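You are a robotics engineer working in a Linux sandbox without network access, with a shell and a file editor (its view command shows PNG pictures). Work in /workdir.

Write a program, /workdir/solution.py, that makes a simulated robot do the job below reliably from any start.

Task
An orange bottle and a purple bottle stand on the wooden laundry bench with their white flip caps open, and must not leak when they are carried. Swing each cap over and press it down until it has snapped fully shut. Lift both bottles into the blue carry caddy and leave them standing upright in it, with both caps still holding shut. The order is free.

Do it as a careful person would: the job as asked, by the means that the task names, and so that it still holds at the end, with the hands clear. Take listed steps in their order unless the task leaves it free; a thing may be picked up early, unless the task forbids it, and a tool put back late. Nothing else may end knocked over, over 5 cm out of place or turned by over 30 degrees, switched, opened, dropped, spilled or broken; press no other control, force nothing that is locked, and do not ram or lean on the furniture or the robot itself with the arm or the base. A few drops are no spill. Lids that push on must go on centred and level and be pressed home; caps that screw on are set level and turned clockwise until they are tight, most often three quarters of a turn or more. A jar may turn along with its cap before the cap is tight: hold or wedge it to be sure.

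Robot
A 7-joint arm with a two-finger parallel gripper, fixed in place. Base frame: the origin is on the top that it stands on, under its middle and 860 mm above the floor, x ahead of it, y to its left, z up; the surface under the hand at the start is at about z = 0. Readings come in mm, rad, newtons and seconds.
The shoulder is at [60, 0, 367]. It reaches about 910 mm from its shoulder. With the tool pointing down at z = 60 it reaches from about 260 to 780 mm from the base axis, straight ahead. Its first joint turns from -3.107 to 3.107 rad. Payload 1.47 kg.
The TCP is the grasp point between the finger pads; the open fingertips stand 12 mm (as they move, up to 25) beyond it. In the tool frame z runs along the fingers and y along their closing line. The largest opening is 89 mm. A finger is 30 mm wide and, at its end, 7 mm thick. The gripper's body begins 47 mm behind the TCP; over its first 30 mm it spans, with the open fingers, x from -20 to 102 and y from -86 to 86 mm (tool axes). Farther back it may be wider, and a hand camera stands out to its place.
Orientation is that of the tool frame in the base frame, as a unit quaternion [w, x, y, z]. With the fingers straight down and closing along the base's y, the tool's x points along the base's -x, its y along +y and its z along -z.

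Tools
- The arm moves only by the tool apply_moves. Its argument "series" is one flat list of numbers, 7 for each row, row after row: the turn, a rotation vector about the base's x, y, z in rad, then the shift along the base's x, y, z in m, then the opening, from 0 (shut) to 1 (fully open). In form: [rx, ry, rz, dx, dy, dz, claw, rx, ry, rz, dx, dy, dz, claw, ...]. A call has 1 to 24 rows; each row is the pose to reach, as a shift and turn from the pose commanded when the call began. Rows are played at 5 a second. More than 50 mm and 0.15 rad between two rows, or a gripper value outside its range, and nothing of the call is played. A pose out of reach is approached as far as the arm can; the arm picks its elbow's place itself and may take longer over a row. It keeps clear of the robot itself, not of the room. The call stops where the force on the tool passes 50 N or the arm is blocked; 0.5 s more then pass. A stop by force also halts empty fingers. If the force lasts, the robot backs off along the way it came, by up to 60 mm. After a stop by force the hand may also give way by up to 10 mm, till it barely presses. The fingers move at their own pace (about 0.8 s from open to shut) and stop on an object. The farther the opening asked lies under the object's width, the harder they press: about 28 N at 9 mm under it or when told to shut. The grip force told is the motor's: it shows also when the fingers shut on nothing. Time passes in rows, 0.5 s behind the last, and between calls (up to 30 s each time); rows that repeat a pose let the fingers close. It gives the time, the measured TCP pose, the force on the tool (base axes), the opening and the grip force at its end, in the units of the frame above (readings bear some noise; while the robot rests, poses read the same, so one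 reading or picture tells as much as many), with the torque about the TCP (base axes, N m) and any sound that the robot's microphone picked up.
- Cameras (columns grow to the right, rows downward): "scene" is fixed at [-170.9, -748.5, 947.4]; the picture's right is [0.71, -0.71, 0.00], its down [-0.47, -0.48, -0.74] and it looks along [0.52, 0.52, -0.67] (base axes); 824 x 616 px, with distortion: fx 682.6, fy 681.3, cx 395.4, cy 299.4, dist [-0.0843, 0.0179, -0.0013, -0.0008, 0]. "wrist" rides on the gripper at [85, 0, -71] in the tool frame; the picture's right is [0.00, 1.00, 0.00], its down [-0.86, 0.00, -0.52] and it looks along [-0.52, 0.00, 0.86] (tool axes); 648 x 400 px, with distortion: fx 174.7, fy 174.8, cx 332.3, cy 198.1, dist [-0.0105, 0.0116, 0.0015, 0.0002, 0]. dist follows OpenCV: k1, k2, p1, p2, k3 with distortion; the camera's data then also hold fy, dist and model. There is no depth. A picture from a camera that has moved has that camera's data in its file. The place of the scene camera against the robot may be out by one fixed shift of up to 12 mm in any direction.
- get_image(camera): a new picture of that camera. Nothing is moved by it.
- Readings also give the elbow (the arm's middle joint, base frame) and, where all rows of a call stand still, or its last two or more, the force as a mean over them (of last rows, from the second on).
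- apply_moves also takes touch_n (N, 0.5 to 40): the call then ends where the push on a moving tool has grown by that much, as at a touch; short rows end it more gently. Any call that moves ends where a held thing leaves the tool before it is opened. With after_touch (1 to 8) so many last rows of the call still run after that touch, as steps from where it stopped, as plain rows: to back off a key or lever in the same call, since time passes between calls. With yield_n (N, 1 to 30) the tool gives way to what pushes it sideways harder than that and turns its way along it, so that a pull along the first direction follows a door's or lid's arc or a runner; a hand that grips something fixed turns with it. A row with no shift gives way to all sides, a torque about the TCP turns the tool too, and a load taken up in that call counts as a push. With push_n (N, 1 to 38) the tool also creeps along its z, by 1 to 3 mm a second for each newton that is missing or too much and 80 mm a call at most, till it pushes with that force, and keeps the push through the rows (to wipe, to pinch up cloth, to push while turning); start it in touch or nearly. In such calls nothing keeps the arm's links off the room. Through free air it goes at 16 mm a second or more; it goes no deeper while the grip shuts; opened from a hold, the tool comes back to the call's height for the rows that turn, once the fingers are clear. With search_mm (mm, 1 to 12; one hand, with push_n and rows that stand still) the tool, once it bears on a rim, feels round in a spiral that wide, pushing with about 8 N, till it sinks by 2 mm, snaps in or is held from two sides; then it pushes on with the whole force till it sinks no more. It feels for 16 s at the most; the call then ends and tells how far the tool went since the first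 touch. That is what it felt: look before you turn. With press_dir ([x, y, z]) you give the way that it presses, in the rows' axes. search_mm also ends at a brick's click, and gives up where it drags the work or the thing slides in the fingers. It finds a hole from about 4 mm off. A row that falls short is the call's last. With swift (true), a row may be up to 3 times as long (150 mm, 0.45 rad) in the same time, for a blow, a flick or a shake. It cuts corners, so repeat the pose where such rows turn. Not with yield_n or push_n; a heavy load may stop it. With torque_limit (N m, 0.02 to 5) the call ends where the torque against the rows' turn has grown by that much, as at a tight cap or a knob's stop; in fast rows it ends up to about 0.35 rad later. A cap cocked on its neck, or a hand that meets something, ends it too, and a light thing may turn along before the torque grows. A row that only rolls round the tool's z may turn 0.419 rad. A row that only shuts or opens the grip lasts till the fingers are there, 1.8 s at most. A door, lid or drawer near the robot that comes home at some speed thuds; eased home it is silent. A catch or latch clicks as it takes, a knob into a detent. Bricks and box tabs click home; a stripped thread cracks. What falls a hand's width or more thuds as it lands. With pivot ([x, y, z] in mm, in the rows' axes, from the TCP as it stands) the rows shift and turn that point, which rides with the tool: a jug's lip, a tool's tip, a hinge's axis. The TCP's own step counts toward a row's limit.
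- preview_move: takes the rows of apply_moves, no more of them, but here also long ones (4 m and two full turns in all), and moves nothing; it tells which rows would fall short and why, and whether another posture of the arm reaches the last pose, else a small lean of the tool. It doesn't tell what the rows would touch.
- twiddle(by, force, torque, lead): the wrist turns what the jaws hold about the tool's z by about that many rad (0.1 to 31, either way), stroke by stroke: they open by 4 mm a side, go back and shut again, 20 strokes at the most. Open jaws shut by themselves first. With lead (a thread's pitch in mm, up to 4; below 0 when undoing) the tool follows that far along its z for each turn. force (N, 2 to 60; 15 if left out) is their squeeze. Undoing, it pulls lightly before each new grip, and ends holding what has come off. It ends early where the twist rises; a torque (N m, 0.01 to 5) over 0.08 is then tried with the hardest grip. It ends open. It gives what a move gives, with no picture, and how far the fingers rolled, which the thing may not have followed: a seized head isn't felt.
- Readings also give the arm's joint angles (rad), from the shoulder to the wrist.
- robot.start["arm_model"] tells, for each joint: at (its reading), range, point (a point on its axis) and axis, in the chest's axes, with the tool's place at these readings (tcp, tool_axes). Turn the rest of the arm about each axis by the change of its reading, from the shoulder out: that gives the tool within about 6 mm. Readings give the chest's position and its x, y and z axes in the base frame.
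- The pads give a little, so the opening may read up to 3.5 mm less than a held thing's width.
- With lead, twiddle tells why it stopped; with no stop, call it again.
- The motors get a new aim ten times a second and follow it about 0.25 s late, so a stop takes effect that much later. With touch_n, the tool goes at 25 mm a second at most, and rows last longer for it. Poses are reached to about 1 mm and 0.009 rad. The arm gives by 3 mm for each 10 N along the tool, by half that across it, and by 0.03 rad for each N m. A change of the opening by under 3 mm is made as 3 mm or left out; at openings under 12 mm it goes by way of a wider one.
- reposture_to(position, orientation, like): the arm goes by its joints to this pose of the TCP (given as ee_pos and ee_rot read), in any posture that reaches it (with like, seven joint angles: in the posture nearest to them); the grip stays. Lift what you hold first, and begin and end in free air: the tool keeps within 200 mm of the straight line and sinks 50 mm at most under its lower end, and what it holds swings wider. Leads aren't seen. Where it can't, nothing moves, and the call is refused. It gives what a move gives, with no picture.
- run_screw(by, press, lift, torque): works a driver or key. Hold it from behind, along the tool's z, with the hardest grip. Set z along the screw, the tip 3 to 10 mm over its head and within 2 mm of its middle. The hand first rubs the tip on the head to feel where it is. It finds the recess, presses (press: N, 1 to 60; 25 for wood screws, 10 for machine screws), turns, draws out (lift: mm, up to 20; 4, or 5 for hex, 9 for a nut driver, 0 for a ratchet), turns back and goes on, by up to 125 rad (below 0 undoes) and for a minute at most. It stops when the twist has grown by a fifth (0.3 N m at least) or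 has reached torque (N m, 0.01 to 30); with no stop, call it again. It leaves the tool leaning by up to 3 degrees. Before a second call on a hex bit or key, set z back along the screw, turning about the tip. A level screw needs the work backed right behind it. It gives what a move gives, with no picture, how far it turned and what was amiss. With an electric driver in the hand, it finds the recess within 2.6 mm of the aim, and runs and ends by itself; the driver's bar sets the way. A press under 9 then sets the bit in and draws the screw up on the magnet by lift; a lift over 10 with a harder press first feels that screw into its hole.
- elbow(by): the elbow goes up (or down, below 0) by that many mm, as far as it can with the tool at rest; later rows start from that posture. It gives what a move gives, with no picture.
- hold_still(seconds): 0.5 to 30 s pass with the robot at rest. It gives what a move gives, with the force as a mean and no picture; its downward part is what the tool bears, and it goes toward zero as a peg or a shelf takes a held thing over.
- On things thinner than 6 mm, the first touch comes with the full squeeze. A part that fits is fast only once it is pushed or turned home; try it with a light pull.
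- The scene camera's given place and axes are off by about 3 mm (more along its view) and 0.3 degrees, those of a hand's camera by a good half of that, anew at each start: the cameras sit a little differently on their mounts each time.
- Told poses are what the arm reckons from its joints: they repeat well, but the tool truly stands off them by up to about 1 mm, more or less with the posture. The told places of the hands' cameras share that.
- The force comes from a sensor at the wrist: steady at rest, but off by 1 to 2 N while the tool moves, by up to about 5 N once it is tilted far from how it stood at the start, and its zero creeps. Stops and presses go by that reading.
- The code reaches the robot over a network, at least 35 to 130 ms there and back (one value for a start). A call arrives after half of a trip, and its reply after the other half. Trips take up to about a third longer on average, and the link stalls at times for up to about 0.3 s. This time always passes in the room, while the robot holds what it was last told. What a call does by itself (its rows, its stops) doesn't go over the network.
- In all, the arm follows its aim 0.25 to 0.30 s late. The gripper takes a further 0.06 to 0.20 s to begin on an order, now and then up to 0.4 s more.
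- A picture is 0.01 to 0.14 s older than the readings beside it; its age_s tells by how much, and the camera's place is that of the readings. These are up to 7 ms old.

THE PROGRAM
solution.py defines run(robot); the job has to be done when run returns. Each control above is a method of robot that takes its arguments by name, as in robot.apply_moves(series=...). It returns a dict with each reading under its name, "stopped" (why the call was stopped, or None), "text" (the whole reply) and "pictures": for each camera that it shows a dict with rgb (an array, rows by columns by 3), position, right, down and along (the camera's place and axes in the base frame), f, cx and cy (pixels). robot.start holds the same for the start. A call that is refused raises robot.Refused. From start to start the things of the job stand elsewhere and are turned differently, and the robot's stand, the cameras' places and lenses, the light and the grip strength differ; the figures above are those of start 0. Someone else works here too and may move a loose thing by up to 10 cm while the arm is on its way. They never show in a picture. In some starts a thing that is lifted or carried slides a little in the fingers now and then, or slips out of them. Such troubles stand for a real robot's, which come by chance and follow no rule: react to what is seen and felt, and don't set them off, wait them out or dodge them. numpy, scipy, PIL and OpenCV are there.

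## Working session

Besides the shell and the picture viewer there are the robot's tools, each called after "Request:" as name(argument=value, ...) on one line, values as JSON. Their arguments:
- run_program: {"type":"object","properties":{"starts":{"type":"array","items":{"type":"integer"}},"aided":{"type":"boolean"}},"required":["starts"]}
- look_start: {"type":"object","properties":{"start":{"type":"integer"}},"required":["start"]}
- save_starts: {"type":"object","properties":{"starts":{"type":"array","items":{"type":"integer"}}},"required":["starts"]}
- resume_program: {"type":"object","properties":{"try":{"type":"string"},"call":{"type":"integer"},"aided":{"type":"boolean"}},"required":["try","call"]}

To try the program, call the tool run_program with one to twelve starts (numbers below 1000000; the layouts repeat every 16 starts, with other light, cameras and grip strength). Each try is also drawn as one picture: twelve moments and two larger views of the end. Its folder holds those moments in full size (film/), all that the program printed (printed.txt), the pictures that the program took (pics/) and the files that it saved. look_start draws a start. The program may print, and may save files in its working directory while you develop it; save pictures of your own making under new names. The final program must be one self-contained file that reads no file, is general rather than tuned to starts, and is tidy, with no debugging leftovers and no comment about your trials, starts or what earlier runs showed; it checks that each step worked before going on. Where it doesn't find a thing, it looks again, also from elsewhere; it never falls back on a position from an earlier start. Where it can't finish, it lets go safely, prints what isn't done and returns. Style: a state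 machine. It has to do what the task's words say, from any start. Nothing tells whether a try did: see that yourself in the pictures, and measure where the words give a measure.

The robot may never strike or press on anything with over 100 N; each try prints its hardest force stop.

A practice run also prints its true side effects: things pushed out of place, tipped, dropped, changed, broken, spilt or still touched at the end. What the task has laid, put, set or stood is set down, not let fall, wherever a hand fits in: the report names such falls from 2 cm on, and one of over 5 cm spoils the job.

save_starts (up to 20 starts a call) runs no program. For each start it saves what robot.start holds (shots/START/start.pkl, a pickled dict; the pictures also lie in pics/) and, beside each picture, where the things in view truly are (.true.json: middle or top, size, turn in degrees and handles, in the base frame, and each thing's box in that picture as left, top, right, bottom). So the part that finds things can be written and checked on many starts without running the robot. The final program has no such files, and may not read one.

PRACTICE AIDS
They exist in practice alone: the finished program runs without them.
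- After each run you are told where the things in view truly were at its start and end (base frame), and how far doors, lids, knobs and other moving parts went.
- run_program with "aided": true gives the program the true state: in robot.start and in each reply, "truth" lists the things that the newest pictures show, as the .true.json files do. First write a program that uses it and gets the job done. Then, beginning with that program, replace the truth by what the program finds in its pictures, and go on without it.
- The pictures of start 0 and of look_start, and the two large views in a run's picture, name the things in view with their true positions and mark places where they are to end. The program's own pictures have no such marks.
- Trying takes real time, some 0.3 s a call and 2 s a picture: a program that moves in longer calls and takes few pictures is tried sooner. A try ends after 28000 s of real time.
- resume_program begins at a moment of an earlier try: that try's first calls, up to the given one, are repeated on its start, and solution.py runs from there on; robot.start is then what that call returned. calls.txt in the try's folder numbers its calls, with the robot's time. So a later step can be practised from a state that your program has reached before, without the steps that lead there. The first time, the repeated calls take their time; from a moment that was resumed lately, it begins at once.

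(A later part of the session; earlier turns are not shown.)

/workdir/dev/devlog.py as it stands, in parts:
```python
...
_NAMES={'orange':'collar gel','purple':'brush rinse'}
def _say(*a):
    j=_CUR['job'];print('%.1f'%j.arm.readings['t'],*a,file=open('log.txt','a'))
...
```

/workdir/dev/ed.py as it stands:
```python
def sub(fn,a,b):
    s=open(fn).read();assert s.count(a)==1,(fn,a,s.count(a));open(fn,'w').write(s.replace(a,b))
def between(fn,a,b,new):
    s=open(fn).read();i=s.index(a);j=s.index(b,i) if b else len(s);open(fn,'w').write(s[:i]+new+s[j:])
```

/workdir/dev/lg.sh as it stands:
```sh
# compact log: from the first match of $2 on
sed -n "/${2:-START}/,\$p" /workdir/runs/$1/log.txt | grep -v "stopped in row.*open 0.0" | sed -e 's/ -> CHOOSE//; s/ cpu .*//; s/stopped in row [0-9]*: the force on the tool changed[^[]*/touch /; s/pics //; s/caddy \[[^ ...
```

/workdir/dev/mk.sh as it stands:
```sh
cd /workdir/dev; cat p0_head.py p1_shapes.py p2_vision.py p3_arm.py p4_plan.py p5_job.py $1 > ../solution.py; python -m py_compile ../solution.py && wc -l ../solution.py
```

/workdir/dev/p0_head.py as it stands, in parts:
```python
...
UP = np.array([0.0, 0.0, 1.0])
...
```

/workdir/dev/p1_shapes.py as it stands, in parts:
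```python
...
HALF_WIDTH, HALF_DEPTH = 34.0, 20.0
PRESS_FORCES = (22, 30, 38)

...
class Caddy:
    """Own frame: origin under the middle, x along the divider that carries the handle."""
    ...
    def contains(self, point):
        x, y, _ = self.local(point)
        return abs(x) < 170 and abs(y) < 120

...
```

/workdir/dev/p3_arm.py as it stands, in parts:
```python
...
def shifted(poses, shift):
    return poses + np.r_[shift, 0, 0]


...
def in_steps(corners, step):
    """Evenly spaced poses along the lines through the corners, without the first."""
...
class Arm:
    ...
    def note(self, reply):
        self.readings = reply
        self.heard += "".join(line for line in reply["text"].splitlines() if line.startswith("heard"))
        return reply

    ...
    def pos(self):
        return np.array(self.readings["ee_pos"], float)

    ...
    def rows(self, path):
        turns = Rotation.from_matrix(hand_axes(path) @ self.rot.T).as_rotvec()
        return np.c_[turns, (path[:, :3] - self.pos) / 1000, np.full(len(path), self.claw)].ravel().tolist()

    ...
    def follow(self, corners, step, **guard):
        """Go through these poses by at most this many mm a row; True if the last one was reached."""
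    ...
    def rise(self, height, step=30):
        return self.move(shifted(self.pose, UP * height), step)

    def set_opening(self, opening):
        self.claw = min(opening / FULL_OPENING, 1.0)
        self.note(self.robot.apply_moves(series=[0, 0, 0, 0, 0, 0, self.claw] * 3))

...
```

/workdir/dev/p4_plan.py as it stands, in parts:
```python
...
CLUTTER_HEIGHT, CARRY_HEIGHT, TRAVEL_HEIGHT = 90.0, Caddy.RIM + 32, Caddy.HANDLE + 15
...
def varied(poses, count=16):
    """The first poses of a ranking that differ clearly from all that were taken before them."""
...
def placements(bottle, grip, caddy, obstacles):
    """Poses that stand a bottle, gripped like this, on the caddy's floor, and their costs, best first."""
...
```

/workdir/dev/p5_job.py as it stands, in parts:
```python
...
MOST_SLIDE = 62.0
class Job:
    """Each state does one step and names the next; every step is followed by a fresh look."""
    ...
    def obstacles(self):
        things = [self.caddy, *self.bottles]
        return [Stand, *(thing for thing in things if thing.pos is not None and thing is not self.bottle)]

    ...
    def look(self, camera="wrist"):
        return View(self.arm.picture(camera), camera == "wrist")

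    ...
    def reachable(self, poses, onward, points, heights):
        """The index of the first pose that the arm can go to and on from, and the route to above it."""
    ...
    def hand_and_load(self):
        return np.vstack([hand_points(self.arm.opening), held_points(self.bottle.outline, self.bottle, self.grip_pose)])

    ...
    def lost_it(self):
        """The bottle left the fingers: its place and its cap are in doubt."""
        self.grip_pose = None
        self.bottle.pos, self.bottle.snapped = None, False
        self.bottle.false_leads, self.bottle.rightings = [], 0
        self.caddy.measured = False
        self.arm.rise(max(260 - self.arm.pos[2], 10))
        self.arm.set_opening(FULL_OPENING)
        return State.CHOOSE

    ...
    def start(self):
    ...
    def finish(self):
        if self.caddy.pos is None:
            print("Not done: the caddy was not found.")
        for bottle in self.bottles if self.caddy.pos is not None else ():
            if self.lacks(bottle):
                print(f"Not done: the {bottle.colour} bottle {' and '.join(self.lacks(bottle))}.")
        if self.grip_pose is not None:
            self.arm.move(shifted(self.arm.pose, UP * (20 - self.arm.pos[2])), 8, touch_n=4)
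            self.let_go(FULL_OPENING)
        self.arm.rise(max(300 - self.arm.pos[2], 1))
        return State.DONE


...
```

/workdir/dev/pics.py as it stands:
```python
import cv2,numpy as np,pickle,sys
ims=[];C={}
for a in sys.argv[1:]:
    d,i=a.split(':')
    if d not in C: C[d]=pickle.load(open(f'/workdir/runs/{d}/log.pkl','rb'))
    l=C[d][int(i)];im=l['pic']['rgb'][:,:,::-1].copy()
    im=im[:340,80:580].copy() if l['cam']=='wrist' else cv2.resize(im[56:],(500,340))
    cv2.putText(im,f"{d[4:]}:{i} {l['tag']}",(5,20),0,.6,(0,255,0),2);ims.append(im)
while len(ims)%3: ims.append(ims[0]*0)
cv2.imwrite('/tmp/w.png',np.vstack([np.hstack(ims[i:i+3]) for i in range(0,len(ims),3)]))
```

Request:
run_program(starts=[5,21], aided=true)

```text
start 5: the program ran to its end; ended at 126 s after 84 calls; force stops 0; side effects: none; picture: runs/014_start5/film.png
truly, at the start (base frame, mm): collar gel flip cap middle [259.0, 92.0, 149.0], turned to 70.0 degrees (shut 0.0, open 150.0); brush rinse flip cap middle [760.0, 247.0, 139.0], turned to 70.0 degrees (shut 0.0, open 150.0); collar gel bottle middle [273.0, 99.0, 66.0], turned 116.0 degrees; carry caddy middle [884.0, 32.0, 105.0], turned 0.0 degrees; brush rinse bottle middle [747.0, 239.0, 61.0], turned -58.0 degrees
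truly, at the end (base frame, mm): collar gel flip cap middle [776.0, 99.0, 140.0], turned to -0.0 degrees (shut 0.0, open 150.0); brush rinse flip cap middle [788.0, -29.0, 130.0], turned to -0.0 degrees (shut 0.0, open 150.0); collar gel bottle middle [776.0, 99.0, 70.0], turned 137.0 degrees; carry caddy middle [884.0, 32.0, 105.0], turned 0.0 degrees; brush rinse bottle middle [788.0, -29.0, 65.0], turned 56.0 degrees; electric toothbrush head middle [875.0, 326.0, 205.0], turned to -0.0 degrees (shut 0.0, open 360.0); rechargeable battery middle [680.0, 230.0, 25.0], turned 0.0 degrees; rechargeable battery middle [640.0, 215.0, 25.0], turned 0.0 degrees; electric toothbrush button middle [875.0, 321.0, 90.0], slid to -0.0 (shut 0.0, open 3.0); rechargeable battery middle [600.0, 230.0, 25.0], turned 0.0 degrees; electric toothbrush middle [875.0, 335.0, 105.0], turned 0.0 degrees; battery charger contact lid middle [620.0, 405.0, 70.0], turned to -0.0 degrees (shut 0.0, open 160.0); bobbin middle [980.0, 200.0, 6.0], turned 0.0 degrees; toothbrush charger middle [790.0, 400.0, 21.0], turned 0.0 degrees; bobbin middle [970.0, 270.0, 6.0], turned 0.0 degrees; battery charger middle [620.0, 402.0, 36.0], turned 0.0 degrees
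truly, parts that move: collar gel flip cap turns from 0 (shut) to 150 (open) degrees: 70 at the start, -0 to 70 on the way, -0 at the end; brush rinse flip cap turns from 0 (shut) to 150 (open) degrees: 70 at the start, -0 to 70 on the way, -0 at the end; electric toothbrush head turns from 0 (shut) to 360 (open) degrees: -0 at the start, -0 to -0 on the way, -0 at the end; electric toothbrush button slides from 0 (shut) to 3 (open) mm: -0 at the start, -0 to -0 on the way, -0 at the end; battery charger contact lid turns from 0 (shut) to 160 (open) degrees: -0 at the start, -0 to -0 on the way, -0 at the end; ultrasonic cleaner start button slides from 0 (shut) to 3 (open) mm: -0 at the start, -0 to -0 on the way, -0 at the end; ultraviolet steriliser lid turns from 0 (shut) to 100 (open) degrees: -0 at the start, -0 to -0 on the way, -0 at the end; ultrasonic cleaner lid turns from 0 (shut) to 100 (open) degrees: -0 at the start, -0 to -0 on the way, -0 at the end

start 21: the program ran to its end; ended at 128 s after 87 calls; force stops 0; side effects: none; picture: runs/014_start21/film.png
truly, at the start (base frame, mm): collar gel flip cap middle [259.0, 92.0, 149.0], turned to 70.0 degrees (shut 0.0, open 150.0); brush rinse flip cap middle [760.0, 247.0, 139.0], turned to 70.0 degrees (shut 0.0, open 150.0); collar gel bottle middle [273.0, 99.0, 66.0], turned 116.0 degrees; carry caddy middle [884.0, 32.0, 105.0], turned 0.0 degrees; brush rinse bottle middle [747.0, 239.0, 61.0], turned -58.0 degrees
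truly, at the end (base frame, mm): collar gel flip cap middle [777.0, 100.0, 140.0], turned to -0.0 degrees (shut 0.0, open 150.0); brush rinse flip cap middle [789.0, -28.0, 130.0], turned to -0.0 degrees (shut 0.0, open 150.0); collar gel bottle middle [777.0, 100.0, 70.0], turned 134.0 degrees; carry caddy middle [884.0, 32.0, 105.0], turned 0.0 degrees; brush rinse bottle middle [789.0, -28.0, 65.0], turned 58.0 degrees; electric toothbrush head middle [875.0, 326.0, 205.0], turned to -0.0 degrees (shut 0.0, open 360.0); rechargeable battery middle [680.0, 230.0, 25.0], turned 0.0 degrees; rechargeable battery middle [640.0, 215.0, 25.0], turned 0.0 degrees; rechargeable battery middle [600.0, 230.0, 25.0], turned 0.0 degrees; electric toothbrush button middle [875.0, 321.0, 90.0], slid to -0.0 (shut 0.0, open 3.0); electric toothbrush middle [875.0, 335.0, 105.0], turned 0.0 degrees; bobbin middle [980.0, 200.0, 6.0], turned 0.0 degrees; battery charger contact lid middle [620.0, 405.0, 70.0], turned to -0.0 degrees (shut 0.0, open 160.0); bobbin middle [970.0, 270.0, 6.0], turned 0.0 degrees; toothbrush charger middle [790.0, 400.0, 21.0], turned 0.0 degrees; battery charger middle [620.0, 402.0, 36.0], turned 0.0 degrees
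truly, parts that move: collar gel flip cap turns from 0 (shut) to 150 (open) degrees: 70 at the start, 0 to 70 on the way, -0 at the end; brush rinse flip cap turns from 0 (shut) to 150 (open) degrees: 70 at the start, 0 to 70 on the way, -0 at the end; electric toothbrush head turns from 0 (shut) to 360 (open) degrees: -0 at the start, -0 to -0 on the way, -0 at the end; electric toothbrush button slides from 0 (shut) to 3 (open) mm: -0 at the start, -0 to -0 on the way, -0 at the end; battery charger contact lid turns from 0 (shut) to 160 (open) degrees: -0 at the start, -0 to -0 on the way, -0 at the end; ultraviolet steriliser lid turns from 0 (shut) to 100 (open) degrees: -0 at the start, -0 to -0 on the way, -0 at the end; ultrasonic cleaner lid turns from 0 (shut) to 100 (open) degrees: -0 at the start, -0 to -0 on the way, -0 at the end; ultrasonic cleaner start button slides from 0 (shut) to 3 (open) mm: -0 at the start, -0 to -0 on the way, -0 at the end
```

Request:
resume_program(try="010_start5", call=58, aided=true)

```text
start 5: the program ran to its end; ended at 228 s after 105 calls; force stops 2, the hardest at 53 N; side effects: none; picture: runs/015_start5/film.png
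truly, at the start (base frame, mm): collar gel flip cap middle [259.0, 92.0, 149.0], turned to 70.0 degrees (shut 0.0, open 150.0); brush rinse flip cap middle [760.0, 247.0, 139.0], turned to 70.0 degrees (shut 0.0, open 150.0); collar gel bottle middle [273.0, 99.0, 66.0], turned 116.0 degrees; carry caddy middle [884.0, 32.0, 105.0], turned 0.0 degrees; brush rinse bottle middle [747.0, 239.0, 61.0], turned -58.0 degrees
truly, at the end (base frame, mm): collar gel flip cap middle [775.0, -29.0, 140.0], turned to -0.0 degrees (shut 0.0, open 150.0); brush rinse flip cap middle [778.0, 86.0, 130.0], turned to -0.0 degrees (shut 0.0, open 150.0); collar gel bottle middle [775.0, -29.0, 70.0], turned 51.0 degrees; carry caddy middle [884.0, 31.0, 105.0], turned 0.0 degrees; brush rinse bottle middle [778.0, 86.0, 65.0], turned -33.0 degrees; rechargeable battery middle [640.0, 215.0, 25.0], turned 0.0 degrees; rechargeable battery middle [680.0, 230.0, 25.0], turned 0.0 degrees; electric toothbrush head middle [875.0, 326.0, 205.0], turned to -0.0 degrees (shut 0.0, open 360.0); rechargeable battery middle [600.0, 230.0, 25.0], turned 0.0 degrees; electric toothbrush button middle [875.0, 321.0, 90.0], slid to -0.0 (shut 0.0, open 3.0)
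truly, parts that move: collar gel flip cap turns from 0 (shut) to 150 (open) degrees: 70 at the start, -0 to 70 on the way, -0 at the end; brush rinse flip cap turns from 0 (shut) to 150 (open) degrees: 70 at the start, -0 to 70 on the way, -0 at the end; electric toothbrush head turns from 0 (shut) to 360 (open) degrees: -0 at the start, -0 to -0 on the way, -0 at the end; electric toothbrush button slides from 0 (shut) to 3 (open) mm: -0 at the start, -0 to -0 on the way, -0 at the end; battery charger contact lid turns from 0 (shut) to 160 (open) degrees: -0 at the start, -0 to -0 on the way, -0 at the end; ultraviolet steriliser start button slides from 0 (shut) to 3 (open) mm: -0 at the start, -0 to -0 on the way, -0 at the end; ultrasonic cleaner start button slides from 0 (shut) to 3 (open) mm: -0 at the start, -0 to -0 on the way, -0 at the end; ultraviolet steriliser lid turns from 0 (shut) to 100 (open) degrees: -0 at the start, -0 to -0 on the way, -0 at the end
```

```bash
cd /workdir/dev; grep -v "stopped in" ../runs/014_start5/log.txt | sed -e 's/pics.*lean/lean/; s/ orange .*J/ O J/; s/ purple .*J/ P J/;s/caddy.*J/J/;s/  */ /g' | cut -c1-120; sh lg.sh 015_start5
```

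```text
5.0 START lean -0 -> CHOOSE cpu 0.1 J [ 0.1 -0.3 0. 2.3 -0. 1.1 0. ] E [ 22. -2. 662.]
7.2 MEASURE_CADDY lean 30 J [ 0.1 0.5 0. 1.5 0. 0.6 -0. ] E [254. 10. 592.]
7.2 SEARCH lean 30 O J [ 0.1 0.5 0. 1.5 0. 0.6 -0. ] E [254. 10. 592.]
7.2 SEARCH lean 30 P J [ 0.1 0.5 0. 1.5 0. 0.6 -0. ] E [254. 10. 592.]
10.9 INSPECT lean 20 P J [ 0.3 0.6 0.1 1.6 -0.1 0.6 0.1] E [257. 63. 581.]
22.9 FOLD_CAP lean 30 P J [ 0.6 0.8 -0.3 1.5 -0.2 0.4 0.9] E [273. 135. 526.]
25.8 ['heard: click'] z 157.6 F [-2.3, 0.3, 20.3] open 0.0
28.3 PRESS_CAP lean 30 P J [ 0.6 0.8 -0.3 1.5 -0.2 0.5 0.9] E [265. 131. 539.]
30.1 INSPECT lean 20 P J [ 0.3 0.6 0.1 1.6 -0.1 0.6 0. ] E [257. 59. 583.]
34.4 INSPECT lean -0 O J [ 0.4 -0.8 0.1 2.9 0.1 1. -0.1] E [-103. -58. 610.]
47.9 FOLD_CAP lean 30 O J [ 1. -0.6 -1.1 2.9 -0.1 0.8 -1.9] E [ 14. -147. 622.]
52.4 PRESS_CAP lean 30 O J [ 0.8 -0.8 -0.9 2.9 -0.1 1. -1.8] E [ -27. -159. 603.]
55.6 INSPECT lean -0 O J [ 0.3 -0.8 0.1 2.9 0.1 1. -0.1] E [-106. -52. 609.]
67.7 GRIP lean -20 O J [ 0.4 -0.1 0.2 3. -0.8 0.5 -0.7] E [ 66. 13. 664.]
82.0 CARRY lean -21 J [ 0.2 0.9 -0. 1.2 -0.4 0.9 -1.9] E [314. 57. 511.]
88.0 INSPECT lean 20 O J [ 0.6 0.7 -0.5 1.5 0.1 0.7 0.5] E [257. 99. 567.]
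91.3 INSPECT lean 20 P J [ 0.5 0.6 -0.2 1.6 0.1 0.6 -0.1] E [248. 86. 581.]
103.9 GRIP lean 30 P J [ 0.8 1.3 -0.6 0.9 0.1 1. 1.5] E [295. 179. 406.]
118.1 CARRY lean 30 J [-0.3 1. 0.2 1.1 0.4 0.9 -1.5] E [324. -63. 490.]
120.1 INSPECT lean 20 P J [-0.1 0.6 -0.1 1.5 0.3 0.8 -0.8] E [277. -18. 570.]
123.4 INSPECT lean 20 O J [ 0.6 0.7 -0.5 1.5 0.1 0.7 0.5] E [257. 104. 565.]
125.9 FINISH lean 20 O J [ 0.6 0.6 -0.5 1.4 0.1 0.8 0.5] E [245. 95. 580.]
89.2 START lean 0 
91.4 MEASURE_CADDY [0] lean 30 cerr [-1.1 4.3] 0.3
91.4 SEARCH [1] lean 30 orange [748.3 -4.4 72.7] yaw -126 flap 0 TIP22 err [-3.7 9.6] 3
91.4 SEARCH [2] lean 30 purple [741.5 252.1 61. ] yaw -59 flap 0 up err [-5.5 13.1] -1
97.0 INSPECT [3] lean 20 purple [746.8 240.2 61. ] yaw 124 flap 23 up err [-0.2 1.2] 2
106.5 FOLD_CAP [4] lean 15 purple [746.8 240.2 61. ] yaw 119 flap 19 up err [-0.2 1.2] -3 -> PRESS_CAP
122.0 INSPECT [5] lean 20 purple [746.9 240.1 61. ] yaw -56 flap 0 up S err [-1.1 1.1] 2
125.6 INSPECT [6] lean 35 orange [749.2 -12.3 72.9] yaw -126 flap 0 TIP19 err [-2.8 1.7] 3
137.3 RIGHT lean 15 orange [766.5 -25.4 72.9] yaw -126 flap 0 TIP19 err [ 14.5 -11.4] 3
139.8 INSPECT [7] lean 20 orange [772.1 -28.2 70. ] yaw 51 flap 14 up err [ 0.1 -0.2] -0
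150.6 FOLD_CAP [8] lean 15 orange [771.7 -28.2 70. ] yaw 55 flap 14 up err [-0.3 -0.2] 4 -> PRESS_CAP
165.8 INSPECT [9] lean 20 orange [772.8 -27.4 70. ] yaw 54 flap 0 up S err [-1.2 1.6] 3
169.2 INSPECT [10] lean 20 purple [747.3 239.8 61. ] yaw -60 flap 0 up S err [-0.7 0.8] -2
182.8 GRIP [11, 12] lean 41 purple [747.3 240.5 61. ] yaw -58 flap 0 up S err [-0.7 1.5] 0 -> CARRY
189.5 stopped in row 7: the held thing left the tool; the commanded pose is z 164.2 F [1.8, 1.0, 1.9] open 23.6
189.5 CARRY [13] lean 41 cerr [-2.1 4.3] 0.3 purple [747.3 240.5 61. ] yaw -58 flap 0 up S -> PUT_BACK
190.4 stopped in row 1: the held thing left the tool; the commanded pose is z 184.8 F [1.9, 1.2, 1.9] open 23.6
193.2 PUT_BACK lean 40 
196.0 MEASURE_CADDY [14] lean 30 cerr [-1.6 4.3] -0.7
196.0 SEARCH [15, 16] lean 30 purple [775. 91.3 65. ] yaw 176 flap 38 up err [-2. 6.3] 31
199.6 INSPECT [17] lean 20 purple [774.6 84.2 65. ] yaw -27 flap 20 up err [-2.4 -0.8] 8
208.3 FOLD_CAP [18] lean 30 purple [774.6 84.6 65. ] yaw -27 flap 21 up err [-2.4 -0.4] 8 -> PRESS_CAP
223.0 INSPECT [19] lean 20 purple [777.3 87. 65. ] yaw -32 flap 0 up S err [-0.7 1. ] 1
225.4 INSPECT [20] lean 20 orange [773.3 -28.6 70. ] yaw 54 flap 0 up S err [-1.7 0.4] 3
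228.0 FINISH lean 20 orange [773.3 -28.6 70. ] yaw 54 flap 0 up S err [-1.7 0.4] 3 -> DONE
```

```bash
cd /workdir/runs; for f in */log.txt; do grep -B2 -H "left the tool" $f | grep -v "^--" | sed -e 's/pics.*lean/lean/; s/yaw.*//; s/the commanded pose is//; s/  */ /g; s/.log.txt//' | cut -c1-170; done; grep -l "left the tool" */printed.txt; sed -n 46,54p 010_start5/calls.txt
```

```text
006_start1-51.4 lift True 40.0 [-0.2, -0.2, -1.8] None
006_start1-56.4 over 40.0 [0.2, -0.3, -1.6]
006_start1:58.5 down 64.1 [-0.2, -0.1, 0.2] 23.7 stopped in row 1: the held thing left the tool; the commande
008_start1-50.9 INSPECT lean 0 orange [363.7 162.6 66. ] 
008_start1-62.3 GRIP lean -20 orange [363.7 162.6 66. ] 
008_start1:68.9 stopped in row 19: the held thing left the tool; ['heard: thud'] z 280.7 F [0.0, -0.3, -0.2] open 23.7
008_start20-82.8 INSPECT lean -0 purple [394.8 -21.9 61. ] 
008_start20-94.7 GRIP lean 20 purple [395.6 -21.1 61. ] 
008_start20:96.7 stopped in row 6: the held thing left the tool; ['heard: thud'] z 254.8 F [-0.2, 0.3, -0.2] open 23.7
008_start23-63.4 INSPECT lean 20 orange [237.1 77.9 66. ] 
008_start23-77.1 GRIP lean -20 orange [235.6 74.9 66. ] 
008_start23:82.9 stopped in row 14: the held thing left the tool; ['heard: thud'] z 338.2 F [0.3, 1.1, -0.5] open 23.9
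008_start5-60.0 INSPECT lean 0 orange [270. 99. 66.] 
008_start5-72.8 GRIP lean 30 orange [270.4 98.2 66. ] 
008_start5:74.2 stopped in row 4: the held thing left the tool; [] z 213.3 F [-1.0, -0.3, -0.3] open 24.0
010_start5-58.1 INSPECT lean 0 orange [270.2 99.7 66. ] 
010_start5-70.6 GRIP lean 30 orange [271. 98.6 66. ] 
010_start5:78.0 stopped in row 7: the held thing left the tool; ['heard: thud'] z 175.1 F [0.5, -0.3, -0.4] open 24.0
015_start5-169.2 INSPECT lean 20 purple [747.3 239.8 61. ] 
015_start5-182.8 GRIP lean 41 purple [747.3 240.5 61. ] 
015_start5:189.5 stopped in row 7: the held thing left the tool; [] z 164.2 F [1.8, 1.0, 1.9] open 23.6
015_start5-189.5 CARRY lean 41 caddy [881.9 36.3] -179.7 err [-2.1 4.3] 0.3 purple [747.3 240.5 61. ] 
015_start5:190.4 stopped in row 1: the held thing left the tool; [] z 184.8 F [1.9, 1.2, 1.9] open 23.6
005_start5/printed.txt
46 68.8 s apply_moves
47 70.6 s apply_moves
48 70.7 s preview_move
49 71.8 s apply_moves
50 75.9 s apply_moves
51 75.9 s get_image
52 78.0 s apply_moves
53 79.3 s apply_moves
54 81.3 s apply_moves
```

```bash
cd /workdir/dev; export OPENBLAS_NUM_THREADS=1; python - <<'E'
from ed import *
sub('p1_shapes.py',"PRESS_FORCES = (22, 30, 38)","PRESS_FORCES = (22, 28, 33)")
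sub('p3_arm.py','''    def set_opening(self, opening):''','''    def rise_to(self, z):
        for _ in range(2):          # a loss from the fingers ends the first move that follows it
            if self.pos[2] < z - 5:
                self.rise(z - self.pos[2])

    def set_opening(self, opening):''')
sub('p5_job.py','''        self.arm.rise(max(260 - self.arm.pos[2], 10))
''','''        self.arm.rise_to(260)
''')
sub('p5_job.py','''        self.arm.rise(max(300 - self.arm.pos[2], 1))
''','''        self.arm.rise_to(300)
''')
E
cat > devdrop.py <<'E'


# ======== practice harness: let go at a random moment of the carry
_rng=None;_left=[5]
_carry=Job.carry
def _drop(self):
    b,arm,g=self.bottle,self.arm,self.grip_pose
    if _left[0]==0: return _carry(self)
    _left[0]-=1
    spots=varied(placements(b,g,self.caddy,self.obstacles())[0])
    k,path=self.reachable(shifted(spots,UP*(CARRY_HEIGHT-Caddy.FLOOR)),spots,self.hand_and_load(),(CLUTTER_HEIGHT,))
    if k is None: return _carry(self)
    A=in_steps([arm.pose,*path],35);D=in_steps([A[-1],shifted(spots[k],UP*MOST_SLIDE)],25)
    P=np.vstack([A,A[-1:],A[-1:],D]);n=int(_rng.integers(int(len(P)*FROM)+2,len(P)))
    first=max(n-8,0)
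    if first: arm.follow(P[:first],40)
    part=P[first:n+3];R=np.array(arm.rows(part)).reshape(-1,7);R[n-first:,6]=.62
    arm.note(self.robot.apply_moves(series=R.ravel().tolist()));arm.claw=.62;arm.set_opening(55)
    self.look('scene');self.look();T=_TRUTH.get(_NAMES[b.colour]+' bottle',{})
    _say('=== DROP',b.colour,n,'of',len(P),P[n,:3],'over caddy' if self.caddy.contains(P[n,:3]) else 'bench','->',T.get('centre'),'tilt',T.get('tilt'),'IN' if T and self.caddy.contains(np.array(T['centre'])) else 'OUT')
    b.tries.clear();self.tries.clear()
    return self.lost_it()
Job.carry=_drop
_run=run
def run(robot):
    global _rng
    _rng=np.random.default_rng(int(robot.start['pictures']['scene']['f']*10)+SEED)
    _run(robot)
SEED=0;FROM=0.2
E
sh mk.sh "devlog.py devdrop.py"
```

```text
1416 ../solution.py
```

Request:
run_program(starts=[9,10,11,13,16,18], aided=true)

```text
start 9: the program ran to its end; ended at 206 s after 145 calls; force stops 0; side effects: collar gel was dropped, not set down; brush rinse was dropped, not set down; collar gel bottle was let fall 17 cm into its place; brush rinse bottle was let fall 9 cm into its place; picture: runs/016_start9/film.png
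truly, at the start (base frame, mm): collar gel flip cap middle [127.0, -217.0, 149.0], turned to 70.0 degrees (shut 0.0, open 150.0); brush rinse flip cap middle [185.0, -307.0, 139.0], turned to 70.0 degrees (shut 0.0, open 150.0); collar gel bottle middle [127.0, -202.0, 66.0], turned -180.0 degrees; carry caddy middle [512.0, -502.0, 105.0], turned 128.0 degrees; brush rinse bottle middle [195.0, -319.0, 61.0], turned 40.0 degrees
truly, at the end (base frame, mm): collar gel flip cap middle [501.0, -370.0, 140.0], turned to -0.0 degrees (shut 0.0, open 150.0); brush rinse flip cap middle [382.0, -424.0, 130.0], turned to -0.0 degrees (shut 0.0, open 150.0); collar gel bottle middle [501.0, -370.0, 70.0], turned -146.0 degrees; carry caddy middle [513.0, -499.0, 105.0], turned 127.0 degrees; brush rinse bottle middle [382.0, -424.0, 65.0], turned 52.0 degrees; electric toothbrush head middle [778.0, -318.0, 205.0], turned to -0.0 degrees (shut 0.0, open 360.0); rechargeable battery middle [573.0, -247.0, 25.0], turned -45.0 degrees; rechargeable battery middle [534.0, -230.0, 25.0], turned -45.0 degrees; rechargeable battery middle [516.0, -191.0, 25.0], turned -45.0 degrees; electric toothbrush button middle [775.0, -321.0, 90.0], slid to -0.0 (shut 0.0, open 3.0); electric toothbrush middle [785.0, -311.0, 105.0], turned -45.0 degrees; battery charger contact lid middle [654.0, -81.0, 70.0], turned to -0.0 degrees (shut 0.0, open 160.0); toothbrush charger middle [771.0, -205.0, 21.0], turned -45.0 degrees; mouth guard middle [353.0, -99.0, 5.0], turned -45.0 degrees; battery charger middle [652.0, -84.0, 36.0], turned -45.0 degrees; bobbin middle [806.0, -424.0, 6.0], turned -45.0 degrees
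truly, parts that move: collar gel flip cap turns from 0 (shut) to 150 (open) degrees: 70 at the start, 0 to 70 on the way, -0 at the end; brush rinse flip cap turns from 0 (shut) to 150 (open) degrees: 70 at the start, -0 to 70 on the way, -0 at the end; ultraviolet steriliser start button slides from 0 (shut) to 3 (open) mm: -0 at the start, -0 to -0 on the way, -0 at the end; electric toothbrush head turns from 0 (shut) to 360 (open) degrees: -0 at the start, -0 to -0 on the way, -0 at the end; electric toothbrush button slides from 0 (shut) to 3 (open) mm: -0 at the start, -0 to -0 on the way, -0 at the end; laundry bench left top drawer slides from 0 (shut) to 390 (open) mm: 0 at the start, 0 to 0 on the way, 0 at the end; battery charger contact lid turns from 0 (shut) to 160 (open) degrees: -0 at the start, -0 to -0 on the way, -0 at the end; laundry bench middle top drawer slides from 0 (shut) to 390 (open) mm: 0 at the start, 0 to 0 on the way, 0 at the end

start 10: the program ran to its end; ended at 166 s after 117 calls; force stops 0; side effects: brush rinse tipped; collar gel was dropped, not set down; brush rinse was dropped, not set down; collar gel bottle was let fall 22 cm into its place; brush rinse bottle was let fall 20 cm into its place; picture: runs/016_start10/film.png
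truly, at the start (base frame, mm): collar gel flip cap middle [105.0, -198.0, 149.0], turned to 70.0 degrees (shut 0.0, open 150.0); brush rinse flip cap middle [265.0, -415.0, 139.0], turned to 70.0 degrees (shut 0.0, open 150.0); collar gel bottle middle [119.0, -192.0, 66.0], turned 111.0 degrees; carry caddy middle [577.0, -569.0, 105.0], turned -45.0 degrees; brush rinse bottle middle [270.0, -429.0, 61.0], turned 18.0 degrees
truly, at the end (base frame, mm): collar gel flip cap middle [550.0, -465.0, 140.0], turned to -0.0 degrees (shut 0.0, open 150.0); brush rinse flip cap middle [546.0, -640.0, 24.0], turned to 0.0 degrees (shut 0.0, open 150.0); collar gel bottle middle [550.0, -465.0, 70.0], turned -158.0 degrees; carry caddy middle [574.0, -568.0, 105.0], turned -44.0 degrees; brush rinse bottle middle [500.0, -594.0, 24.0], turned 45.0 degrees; electric toothbrush head middle [778.0, -318.0, 205.0], turned to -0.0 degrees (shut 0.0, open 360.0); rechargeable battery middle [573.0, -247.0, 25.0], turned -45.0 degrees; electric toothbrush button middle [775.0, -321.0, 90.0], slid to -0.0 (shut 0.0, open 3.0); rechargeable battery middle [534.0, -230.0, 25.0], turned -45.0 degrees; electric toothbrush middle [785.0, -311.0, 105.0], turned -45.0 degrees; rechargeable battery middle [516.0, -191.0, 25.0], turned -45.0 degrees; bobbin middle [764.0, -481.0, 6.0], turned -45.0 degrees; bobbin middle [806.0, -424.0, 6.0], turned -45.0 degrees; thread reel middle [813.0, -530.0, 22.0], turned -45.0 degrees; toothbrush charger middle [771.0, -205.0, 21.0], turned -45.0 degrees; thread reel middle [863.0, -466.0, 22.0], turned -45.0 degrees
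truly, parts that move: collar gel flip cap turns from 0 (shut) to 150 (open) degrees: 70 at the start, -0 to 70 on the way, -0 at the end; brush rinse flip cap turns from 0 (shut) to 150 (open) degrees: 70 at the start, 0 to 70 on the way, 0 at the end; electric toothbrush head turns from 0 (shut) to 360 (open) degrees: -0 at the start, -0 to -0 on the way, -0 at the end; electric toothbrush button slides from 0 (shut) to 3 (open) mm: -0 at the start, -0 to -0 on the way, -0 at the end; laundry bench middle top drawer slides from 0 (shut) to 390 (open) mm: 0 at the start, 0 to 0 on the way, 0 at the end; ultraviolet steriliser start button slides from 0 (shut) to 3 (open) mm: -0 at the start, -0 to -0 on the way, -0 at the end; laundry bench left top drawer slides from 0 (shut) to 390 (open) mm: 0 at the start, 0 to 0 on the way, 0 at the end; battery charger contact lid turns from 0 (shut) to 160 (open) degrees: -0 at the start, -0 to -0 on the way, -0 at the end
Not done: the purple bottle is not known to have its cap snapped shut and is not upright.

start 11: the program ran to its end; ended at 134 s after 107 calls; force stops 0; side effects: brush rinse tipped; brush rinse was dropped, not set down; collar gel was dropped, not set down; collar gel bottle was let fall 9 cm into its place; brush rinse bottle was let fall 27 cm into its place; picture: runs/016_start11/film.png
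truly, at the start (base frame, mm): collar gel flip cap middle [534.0, 107.0, 149.0], turned to 70.0 degrees (shut 0.0, open 150.0); brush rinse flip cap middle [602.0, -44.0, 139.0], turned to 70.0 degrees (shut 0.0, open 150.0); collar gel bottle middle [548.0, 102.0, 66.0], turned 72.0 degrees; carry caddy middle [860.0, 5.0, 105.0], turned 0.0 degrees; brush rinse bottle middle [611.0, -32.0, 61.0], turned 145.0 degrees; silver dip jar middle [170.0, 590.0, 418.0], turned 12.0 degrees; sonic fluid flip cap middle [75.0, 590.0, 536.0], turned to -0.0 degrees (shut 0.0, open 150.0); sonic fluid bottle middle [75.0, 590.0, 461.0], turned 3.0 degrees; lens fluid bottle middle [0.0, 590.0, 446.0], turned 3.0 degrees; guard tabs jar middle [440.0, 590.0, 418.0], turned 10.0 degrees; wall cupboard left cupboard right door middle [273.0, 341.0, 921.0], turned to 0.0 degrees (shut 0.0, open 92.0)
truly, at the end (base frame, mm): collar gel flip cap middle [750.0, -56.0, 140.0], turned to -0.0 degrees (shut 0.0, open 150.0); brush rinse flip cap middle [934.0, 73.0, 24.0], turned to -0.0 degrees (shut 0.0, open 150.0); collar gel bottle middle [750.0, -56.0, 70.0], turned 43.0 degrees; carry caddy middle [860.0, 5.0, 105.0], turned 0.0 degrees; brush rinse bottle middle [869.0, 71.0, 24.0], turned 91.0 degrees; rechargeable battery middle [590.0, 215.0, 25.0], turned 0.0 degrees; rechargeable battery middle [630.0, 230.0, 25.0], turned 0.0 degrees; electric toothbrush head middle [825.0, 326.0, 205.0], turned to -0.0 degrees (shut 0.0, open 360.0); rechargeable battery middle [550.0, 230.0, 25.0], turned 0.0 degrees; electric toothbrush button middle [825.0, 321.0, 90.0], slid to -0.0 (shut 0.0, open 3.0)
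truly, parts that move: collar gel flip cap turns from 0 (shut) to 150 (open) degrees: 70 at the start, 0 to 70 on the way, -0 at the end; brush rinse flip cap turns from 0 (shut) to 150 (open) degrees: 70 at the start, 0 to 70 on the way, -0 at the end; sonic fluid flip cap turns from 0 (shut) to 150 (open) degrees: -0 at the start, -0 to -0 on the way, -0 at the end; wall cupboard left cupboard right door turns from 0 (shut) to 92 (open) degrees: 0 at the start, 0 to 0 on the way, 0 at the end; electric toothbrush head turns from 0 (shut) to 360 (open) degrees: -0 at the start, -0 to -0 on the way, -0 at the end; electric toothbrush button slides from 0 (shut) to 3 (open) mm: -0 at the start, -0 to -0 on the way, -0 at the end; laundry bench middle top drawer slides from 0 (shut) to 390 (open) mm: 0 at the start, 0 to 0 on the way, 0 at the end; battery charger contact lid turns from 0 (shut) to 160 (open) degrees: -0 at the start, -0 to -0 on the way, -0 at the end
Not done: the purple bottle is not known to have its cap snapped shut and is not upright.

start 13: the program ran to its end; ended at 121 s after 101 calls; force stops 0; side effects: collar gel was dropped, not set down; brush rinse was dropped, not set down; collar gel bottle was let fall 15 cm into its place; brush rinse bottle was let fall 9 cm into its place; picture: runs/016_start13/film.png
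truly, at the start (base frame, mm): collar gel flip cap middle [420.0, -59.0, 149.0], turned to 70.0 degrees (shut 0.0, open 150.0); brush rinse flip cap middle [326.0, 9.0, 139.0], turned to 70.0 degrees (shut 0.0, open 150.0); collar gel bottle middle [422.0, -44.0, 66.0], turned 172.0 degrees; carry caddy middle [901.0, -47.0, 105.0], turned -175.0 degrees; brush rinse bottle middle [317.0, 21.0, 61.0], turned -143.0 degrees
truly, at the end (base frame, mm): collar gel flip cap middle [735.0, -30.0, 134.0], turned to -0.0 degrees (shut 0.0, open 150.0); collar gel bottle middle [762.0, -15.0, 71.0], turned 116.0 degrees; carry caddy middle [899.0, -48.0, 105.0], turned -175.0 degrees; brush rinse bottle middle [578.0, -22.0, 61.0], turned 127.0 degrees; electric toothbrush head middle [825.0, 326.0, 205.0], turned to -0.0 degrees (shut 0.0, open 360.0); bobbin middle [930.0, 200.0, 6.0], turned 0.0 degrees; electric toothbrush button middle [825.0, 321.0, 90.0], slid to -0.0 (shut 0.0, open 3.0); thread reel middle [1000.0, 200.0, 22.0], turned 0.0 degrees; rechargeable battery middle [630.0, 230.0, 25.0], turned 0.0 degrees; rechargeable battery middle [590.0, 215.0, 25.0], turned 0.0 degrees
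truly, parts that move: collar gel flip cap turns from 0 (shut) to 150 (open) degrees: 70 at the start, 0 to 70 on the way, -0 at the end; brush rinse flip cap turns from 0 (shut) to 150 (open) degrees: 70 at the start, -0 to 70 on the way, -0 at the end; electric toothbrush head turns from 0 (shut) to 360 (open) degrees: -0 at the start, -0 to -0 on the way, -0 at the end; electric toothbrush button slides from 0 (shut) to 3 (open) mm: -0 at the start, -0 to -0 on the way, -0 at the end; ultraviolet steriliser start button slides from 0 (shut) to 3 (open) mm: -0 at the start, -0 to -0 on the way, -0 at the end; ultraviolet steriliser lid turns from 0 (shut) to 100 (open) degrees: -0 at the start, -0 to -0 on the way, -0 at the end; laundry bench left top drawer slides from 0 (shut) to 390 (open) mm: 0 at the start, 0 to 0 on the way, 0 at the end; battery charger contact lid turns from 0 (shut) to 160 (open) degrees: -0 at the start, -0 to -0 on the way, -0 at the end
Not done: the orange bottle is not known to have its cap snapped shut.
Not done: the purple bottle is not known to have its cap snapped shut and is not upright and is not in the caddy.

start 16: the program ran to its end; ended at 169 s after 134 calls; force stops 0; side effects: brush rinse tipped; collar gel was dropped, not set down; brush rinse was dropped, not set down; collar gel bottle was let fall 9 cm into its place; brush rinse bottle was let fall 20 cm into its place; picture: runs/016_start16/film.png
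truly, at the start (base frame, mm): collar gel flip cap middle [170.0, -202.0, 149.0], turned to 70.0 degrees (shut 0.0, open 150.0); brush rinse flip cap middle [309.0, -326.0, 139.0], turned to 70.0 degrees (shut 0.0, open 150.0); collar gel bottle middle [175.0, -187.0, 66.0], turned 163.0 degrees; carry caddy middle [498.0, -508.0, 105.0], turned -35.0 degrees; brush rinse bottle middle [324.0, -329.0, 61.0], turned 78.0 degrees
truly, at the end (base frame, mm): collar gel flip cap middle [452.0, -395.0, 140.0], turned to -0.0 degrees (shut 0.0, open 150.0); brush rinse flip cap middle [319.0, -516.0, 102.0], turned to -0.0 degrees (shut 0.0, open 150.0); collar gel bottle middle [452.0, -395.0, 70.0], turned -147.0 degrees; carry caddy middle [496.0, -508.0, 105.0], turned -34.0 degrees; brush rinse bottle middle [361.0, -492.0, 58.0], turned -57.0 degrees; rechargeable battery middle [499.0, -194.0, 25.0], turned -45.0 degrees; rechargeable battery middle [537.0, -212.0, 25.0], turned -45.0 degrees; electric toothbrush head middle [743.0, -282.0, 205.0], turned to -0.0 degrees (shut 0.0, open 360.0); rechargeable battery middle [481.0, -155.0, 25.0], turned -45.0 degrees; electric toothbrush button middle [740.0, -286.0, 90.0], slid to -0.0 (shut 0.0, open 3.0); electric toothbrush middle [750.0, -275.0, 105.0], turned -45.0 degrees; bobbin middle [728.0, -445.0, 6.0], turned -45.0 degrees; mouth guard middle [318.0, -64.0, 5.0], turned -45.0 degrees; battery charger contact lid middle [619.0, -45.0, 70.0], turned to -0.0 degrees (shut 0.0, open 160.0)
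truly, parts that move: collar gel flip cap turns from 0 (shut) to 150 (open) degrees: 70 at the start, 0 to 70 on the way, -0 at the end; brush rinse flip cap turns from 0 (shut) to 150 (open) degrees: 70 at the start, 0 to 70 on the way, -0 at the end; electric toothbrush button slides from 0 (shut) to 3 (open) mm: -0 at the start, -0 to -0 on the way, -0 at the end; electric toothbrush head turns from 0 (shut) to 360 (open) degrees: -0 at the start, -0 to -0 on the way, -0 at the end; battery charger contact lid turns from 0 (shut) to 160 (open) degrees: -0 at the start, -0 to -0 on the way, -0 at the end; ultraviolet steriliser start button slides from 0 (shut) to 3 (open) mm: -0 at the start, -0 to -0 on the way, -0 at the end; laundry bench middle top drawer slides from 0 (shut) to 390 (open) mm: 0 at the start, 0 to 0 on the way, 0 at the end; laundry bench left top drawer slides from 0 (shut) to 390 (open) mm: 0 at the start, 0 to 0 on the way, 0 at the end
Not done: the purple bottle is not known to have its cap snapped shut and is not upright.

start 18: the program ran to its end; ended at 278 s after 195 calls; force stops 0; side effects: collar gel was dropped, not set down; collar gel bottle was let fall 20 cm into its place; picture: runs/016_start18/film.png
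truly, at the start (base frame, mm): collar gel flip cap middle [455.0, 172.0, 149.0], turned to 70.0 degrees (shut 0.0, open 150.0); brush rinse flip cap middle [455.0, -13.0, 139.0], turned to 70.0 degrees (shut 0.0, open 150.0); collar gel bottle middle [440.0, 168.0, 66.0], turned -74.0 degrees; carry caddy middle [760.0, 5.0, 105.0], turned 0.0 degrees; brush rinse bottle middle [469.0, -6.0, 61.0], turned 117.0 degrees; silver dip jar middle [70.0, 590.0, 418.0], turned 12.0 degrees; guard tabs jar middle [340.0, 590.0, 418.0], turned 10.0 degrees; wall cupboard left cupboard right door middle [173.0, 341.0, 921.0], turned to 0.0 degrees (shut 0.0, open 92.0); sonic fluid bottle middle [-25.0, 590.0, 461.0], turned 3.0 degrees
truly, at the end (base frame, mm): collar gel flip cap middle [657.0, 70.0, 140.0], turned to -0.0 degrees (shut 0.0, open 150.0); brush rinse flip cap middle [624.0, -44.0, 130.0], turned to -0.0 degrees (shut 0.0, open 150.0); collar gel bottle middle [657.0, 70.0, 70.0], turned -117.0 degrees; carry caddy middle [759.0, 1.0, 105.0], turned 1.0 degrees; brush rinse bottle middle [624.0, -44.0, 65.0], turned 115.0 degrees; electric toothbrush head middle [725.0, 326.0, 205.0], turned to -0.0 degrees (shut 0.0, open 360.0); electric toothbrush button middle [725.0, 321.0, 90.0], slid to -0.0 (shut 0.0, open 3.0); rechargeable battery middle [530.0, 230.0, 25.0], turned 0.0 degrees; rechargeable battery middle [490.0, 215.0, 25.0], turned 0.0 degrees; electric toothbrush middle [725.0, 335.0, 105.0], turned 0.0 degrees; bobbin middle [830.0, 200.0, 6.0], turned 0.0 degrees; rechargeable battery middle [450.0, 230.0, 25.0], turned 0.0 degrees; bobbin middle [820.0, 270.0, 6.0], turned 0.0 degrees; thread reel middle [900.0, 200.0, 22.0], turned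 0.0 degrees; thread reel middle [890.0, 280.0, 22.0], turned 0.0 degrees; toothbrush charger middle [640.0, 400.0, 21.0], turned 0.0 degrees
truly, parts that move: collar gel flip cap turns from 0 (shut) to 150 (open) degrees: 70 at the start, 0 to 70 on the way, -0 at the end; brush rinse flip cap turns from 0 (shut) to 150 (open) degrees: 70 at the start, 0 to 70 on the way, -0 at the end; wall cupboard left cupboard right door turns from 0 (shut) to 92 (open) degrees: 0 at the start, 0 to 0 on the way, 0 at the end; electric toothbrush head turns from 0 (shut) to 360 (open) degrees: -0 at the start, -0 to -0 on the way, -0 at the end; electric toothbrush button slides from 0 (shut) to 3 (open) mm: -0 at the start, -0 to -0 on the way, -0 at the end; battery charger contact lid turns from 0 (shut) to 160 (open) degrees: -0 at the start, -0 to -0 on the way, -0 at the end; ultraviolet steriliser start button slides from 0 (shut) to 3 (open) mm: -0 at the start, -0 to -0 on the way, -0 at the end; laundry bench middle top drawer slides from 0 (shut) to 390 (open) mm: 0 at the start, 0 to 0 on the way, 0 at the end
```

```bash
cd /workdir/dev; sed -i 's/s\/ cpu .\*\/\/;/s\/ cpu .*\/\/;/' lg.sh; grep -h "=== DROP" ../runs/016*/log.txt | cut -c1-150; for s in 13 16; do echo; sh lg.sh 016_start$s "=== DROP" | uniq -f1 | grep -v "reach index None of 0" | uniq -f1 | cut -c1-120; done
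```

```text
75.0 === DROP orange 19 of 29 [ 544.4 -450.8  342.6] over caddy -> [544.0, -417.0, 70.0] tilt 31 IN
148.6 === DROP purple 9 of 20 [ 431.6 -519.2  310.5] over caddy -> [500.0, -594.0, 24.0] tilt 90 IN
71.9 === DROP orange 21 of 22 [751.2 -56.  174.3] over caddy -> [750.0, -55.0, 70.0] tilt 0 IN
117.2 === DROP purple 9 of 20 [740.6  50.5 344.2] over caddy -> [869.0, 71.0, 24.0] tilt 90 IN
69.6 === DROP orange 20 of 24 [786.9   8.9 241.2] over caddy -> [762.0, -15.0, 71.0] tilt 27 IN
115.0 === DROP purple 14 of 34 [580.4 -26.  198.3] bench -> [578.0, -22.0, 61.0] tilt 0 OUT
73.7 === DROP orange 22 of 23 [ 441.2 -397.7  173.8] over caddy -> [433.0, -367.0, 71.0] tilt 26 IN
146.6 === DROP purple 8 of 19 [ 364.4 -461.7  320.4] over caddy -> [361.0, -492.0, 58.0] tilt 48 IN
82.0 === DROP orange 15 of 21 [654.5  65.2 293.9] over caddy -> [657.0, 70.0, 70.0] tilt 0 IN
216.6 === DROP purple 23 of 24 [654.3 -56.8 164.5] over caddy -> [625.0, -44.0, 65.0] tilt 0 IN
77.2 === DROP orange 21 of 26 [ 492.7 -380.6  270. ] over caddy -> [485.0, -350.0, 72.0] tilt 22 IN
146.7 === DROP purple 20 of 21 [ 404.6 -445.1  163.9] over caddy -> [382.0, -424.0, 65.0] tilt 0 IN

69.6 === DROP orange 20 of 24 [786.9 8.9 241.2] over caddy -> [762.0, -15.0, 71.0] tilt 27 IN
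79.0 UNWIND lean 0 
81.6 MEASURE_CADDY [15] lean 30 cerr [-1.1 1.4] 0.2
81.6 SEARCH [16] lean 30 orange [727.8 -7.3 73. ] yaw 27 flap 0 TIP17 err [-34.2 7.7] -89
85.6 INSPECT [17] lean -0 orange [740.8 -24.2 70. ] yaw -101 flap 47 up err [-21.2 -9.2] -37
90.7 FOLD_CAP [18] lean 15 orange [740.8 -24.2 70. ] yaw -101 flap 47 up err [-21.2 -9.2] -37
94.6 INSPECT [19] lean -0 orange [738.7 -21.8 70. ] yaw -124 flap 61 up err [-23.3 -6.8] -60
94.6 FOLD_CAP lean -0 orange [738.7 -21.8 70. ] yaw -124 flap 61 up err [-23.3 -6.8] -60
98.0 INSPECT [20] lean 0 purple [319.9 23. 61. ] yaw -146 flap 0 up S err [-2.1 -0. ] -3
109.2 GRIP [21, 22] lean -20 purple [318.8 21.1 61. ] yaw -143 flap 0 up S err [-3.2 -1.9] -0 -> CARRY
113.8 ['heard: thud'] z 242.9 F [0.3, 0.5, -0.7] open 55.4
115.0 === DROP purple 14 of 34 [580.4 -26. 198.3] bench -> [578.0, -22.0, 61.0] tilt 0 OUT
120.5 MEASURE_CADDY [25] lean 30 cerr [-1.4 0.7] 0.2
120.5 SEARCH [26, 27] lean 30 purple [ 985.7 -196.1 62.6] yaw -115 flap 0 TIP31 err [ 407.7 -174.1] -62
120.5 INSPECT lean 30 purple [ 985.7 -196.1 62.6] yaw -115 flap 0 TIP31 err [ 407.7 -174.1] -62
120.5 FINISH lean 30 purple [ 985.7 -196.1 62.6] yaw -115 flap 0 TIP31 err [ 407.7 -174.1] -62 -> DONE

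73.7 === DROP orange 22 of 23 [ 441.2 -397.7 173.8] over caddy -> [433.0, -367.0, 71.0] tilt 26 IN
80.9 MEASURE_CADDY [13] lean 30 cerr [-0.9 2.2] 0.3
80.9 SEARCH [14] lean 30 orange [ 525.4 -318.5 24. ] yaw -102 flap 0 TIP90 err [92.4 48.5] 42
86.0 INSPECT [15] lean 0 orange [ 403.2 -365.1 72.2] yaw 146 flap 0 TIP25 err [-29.8 1.9] -70
89.3 INSPECT [16] lean 0 orange [ 430.2 -362.6 72.9] yaw -141 flap 0 TIP20 err [-2.8 4.4] 3
101.8 RIGHT lean 0 orange [ 444.2 -380. 72.9] yaw -141 flap 0 TIP20 err [ 11.2 -13. ] 3
105.6 INSPECT [17] lean 0 orange [ 451.4 -391.5 70. ] yaw -141 flap 7 up err [-1.6 2.5] 5
117.0 FOLD_CAP [18] lean 0 orange [ 451.8 -393.8 70. ] yaw -151 flap 14 up err [-1.2 0.2] -5 -> PRESS_CAP
126.8 INSPECT [19] lean 19 orange [ 452.2 -392.7 70. ] yaw -147 flap 0 up S err [-0.8 1.3] -1
129.0 INSPECT [20] lean 1 purple [ 322.1 -328.1 61. ] yaw 79 flap 0 up S err [-1.9 0.9] 1
142.3 GRIP [21, 22] lean -10 purple [ 323.6 -327. 61. ] yaw 80 flap 0 up S err [-0.4 2. ] 2 -> CARRY
145.3 ['heard: thud'] z 320.3 F [0.1, 0.2, -0.4] open 55.7
146.6 === DROP purple 8 of 19 [ 364.4 -461.7 320.4] over caddy -> [361.0, -492.0, 58.0] tilt 48 IN
151.2 MEASURE_CADDY [25] lean 30 cerr [0.7 4. ] -1.0
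151.2 SEARCH [26, 27] lean 30 purple [ 360.1 -492.9 63.5] yaw -61 flap 0 TIP40 err [-0.9 -0.9] -4
155.2 INSPECT [28] lean 0 purple [ 358.6 -493.1 61.9] yaw -60 flap 0 TIP44 err [-2.4 -1.1] -3
155.2 GRIP lean 0 purple [ 358.6 -493.1 61.9] yaw -60 flap 0 TIP44 err [-2.4 -1.1] -3
155.2 RIGHT lean 0 purple [ 358.6 -493.1 61.9] yaw -60 flap 0 TIP44 err [-2.4 -1.1] -3
157.4 INSPECT [29] lean -0 purple [ 360.2 -491.3 60.9] yaw -60 flap 0 TIP46 err [-0.8 0.7] -3
157.4 GRIP lean -0 purple [ 360.2 -491.3 60.9] yaw -60 flap 0 TIP46 err [-0.8 0.7] -3
157.4 RIGHT lean -0 purple [ 360.2 -491.3 60.9] yaw -60 flap 0 TIP46 err [-0.8 0.7] -3
158.8 INSPECT [30] lean -0 purple [ 360.5 -491.7 61.2] yaw -62 flap 0 TIP45 err [-0.5 0.3] -5
158.8 GRIP lean -0 purple [ 360.5 -491.7 61.2] yaw -62 flap 0 TIP45 err [-0.5 0.3] -5
158.8 RIGHT lean -0 purple [ 360.5 -491.7 61.2] yaw -62 flap 0 TIP45 err [-0.5 0.3] -5
160.3 INSPECT [31] lean 0 purple [ 360.3 -490.5 60.5] yaw -60 flap 0 TIP46 err [-0.7 1.5] -3
160.3 GRIP lean 0 purple [ 360.3 -490.5 60.5] yaw -60 flap 0 TIP46 err [-0.7 1.5] -3
160.3 RIGHT lean 0 purple [ 360.3 -490.5 60.5] yaw -60 flap 0 TIP46 err [-0.7 1.5] -3
161.8 INSPECT [32] lean -0 purple [ 360.6 -491.4 60.9] yaw -60 flap 0 TIP46 err [-0.4 0.6] -3
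161.8 GRIP lean -0 purple [ 360.6 -491.4 60.9] yaw -60 flap 0 TIP46 err [-0.4 0.6] -3
161.8 RIGHT lean -0 purple [ 360.6 -491.4 60.9] yaw -60 flap 0 TIP46 err [-0.4 0.6] -3
163.3 INSPECT [33] lean -0 purple [ 360.6 -492.3 60.9] yaw -62 flap 0 TIP46 err [-0.4 -0.3] -5
163.3 GRIP lean -0 purple [ 360.6 -492.3 60.9] yaw -62 flap 0 TIP46 err [-0.4 -0.3] -5
166.8 INSPECT [34] lean 20 orange [ 450.6 -394.4 70. ] yaw -150 flap 0 up S err [-1.4 0.6] -3
169.0 FINISH lean 20 orange [ 450.6 -394.4 70. ] yaw -150 flap 0 up S err [-1.4 0.6] -3 -> DONE
```

```bash
cd /workdir/dev; export OPENBLAS_NUM_THREADS=1; python pics.py 016_start13:17 016_start13:18 016_start13:19 016_start13:26 016_start13:27 016_start16:15 016_start16:16 016_start16:28 016_start16:26
```

```text
(no output)
```

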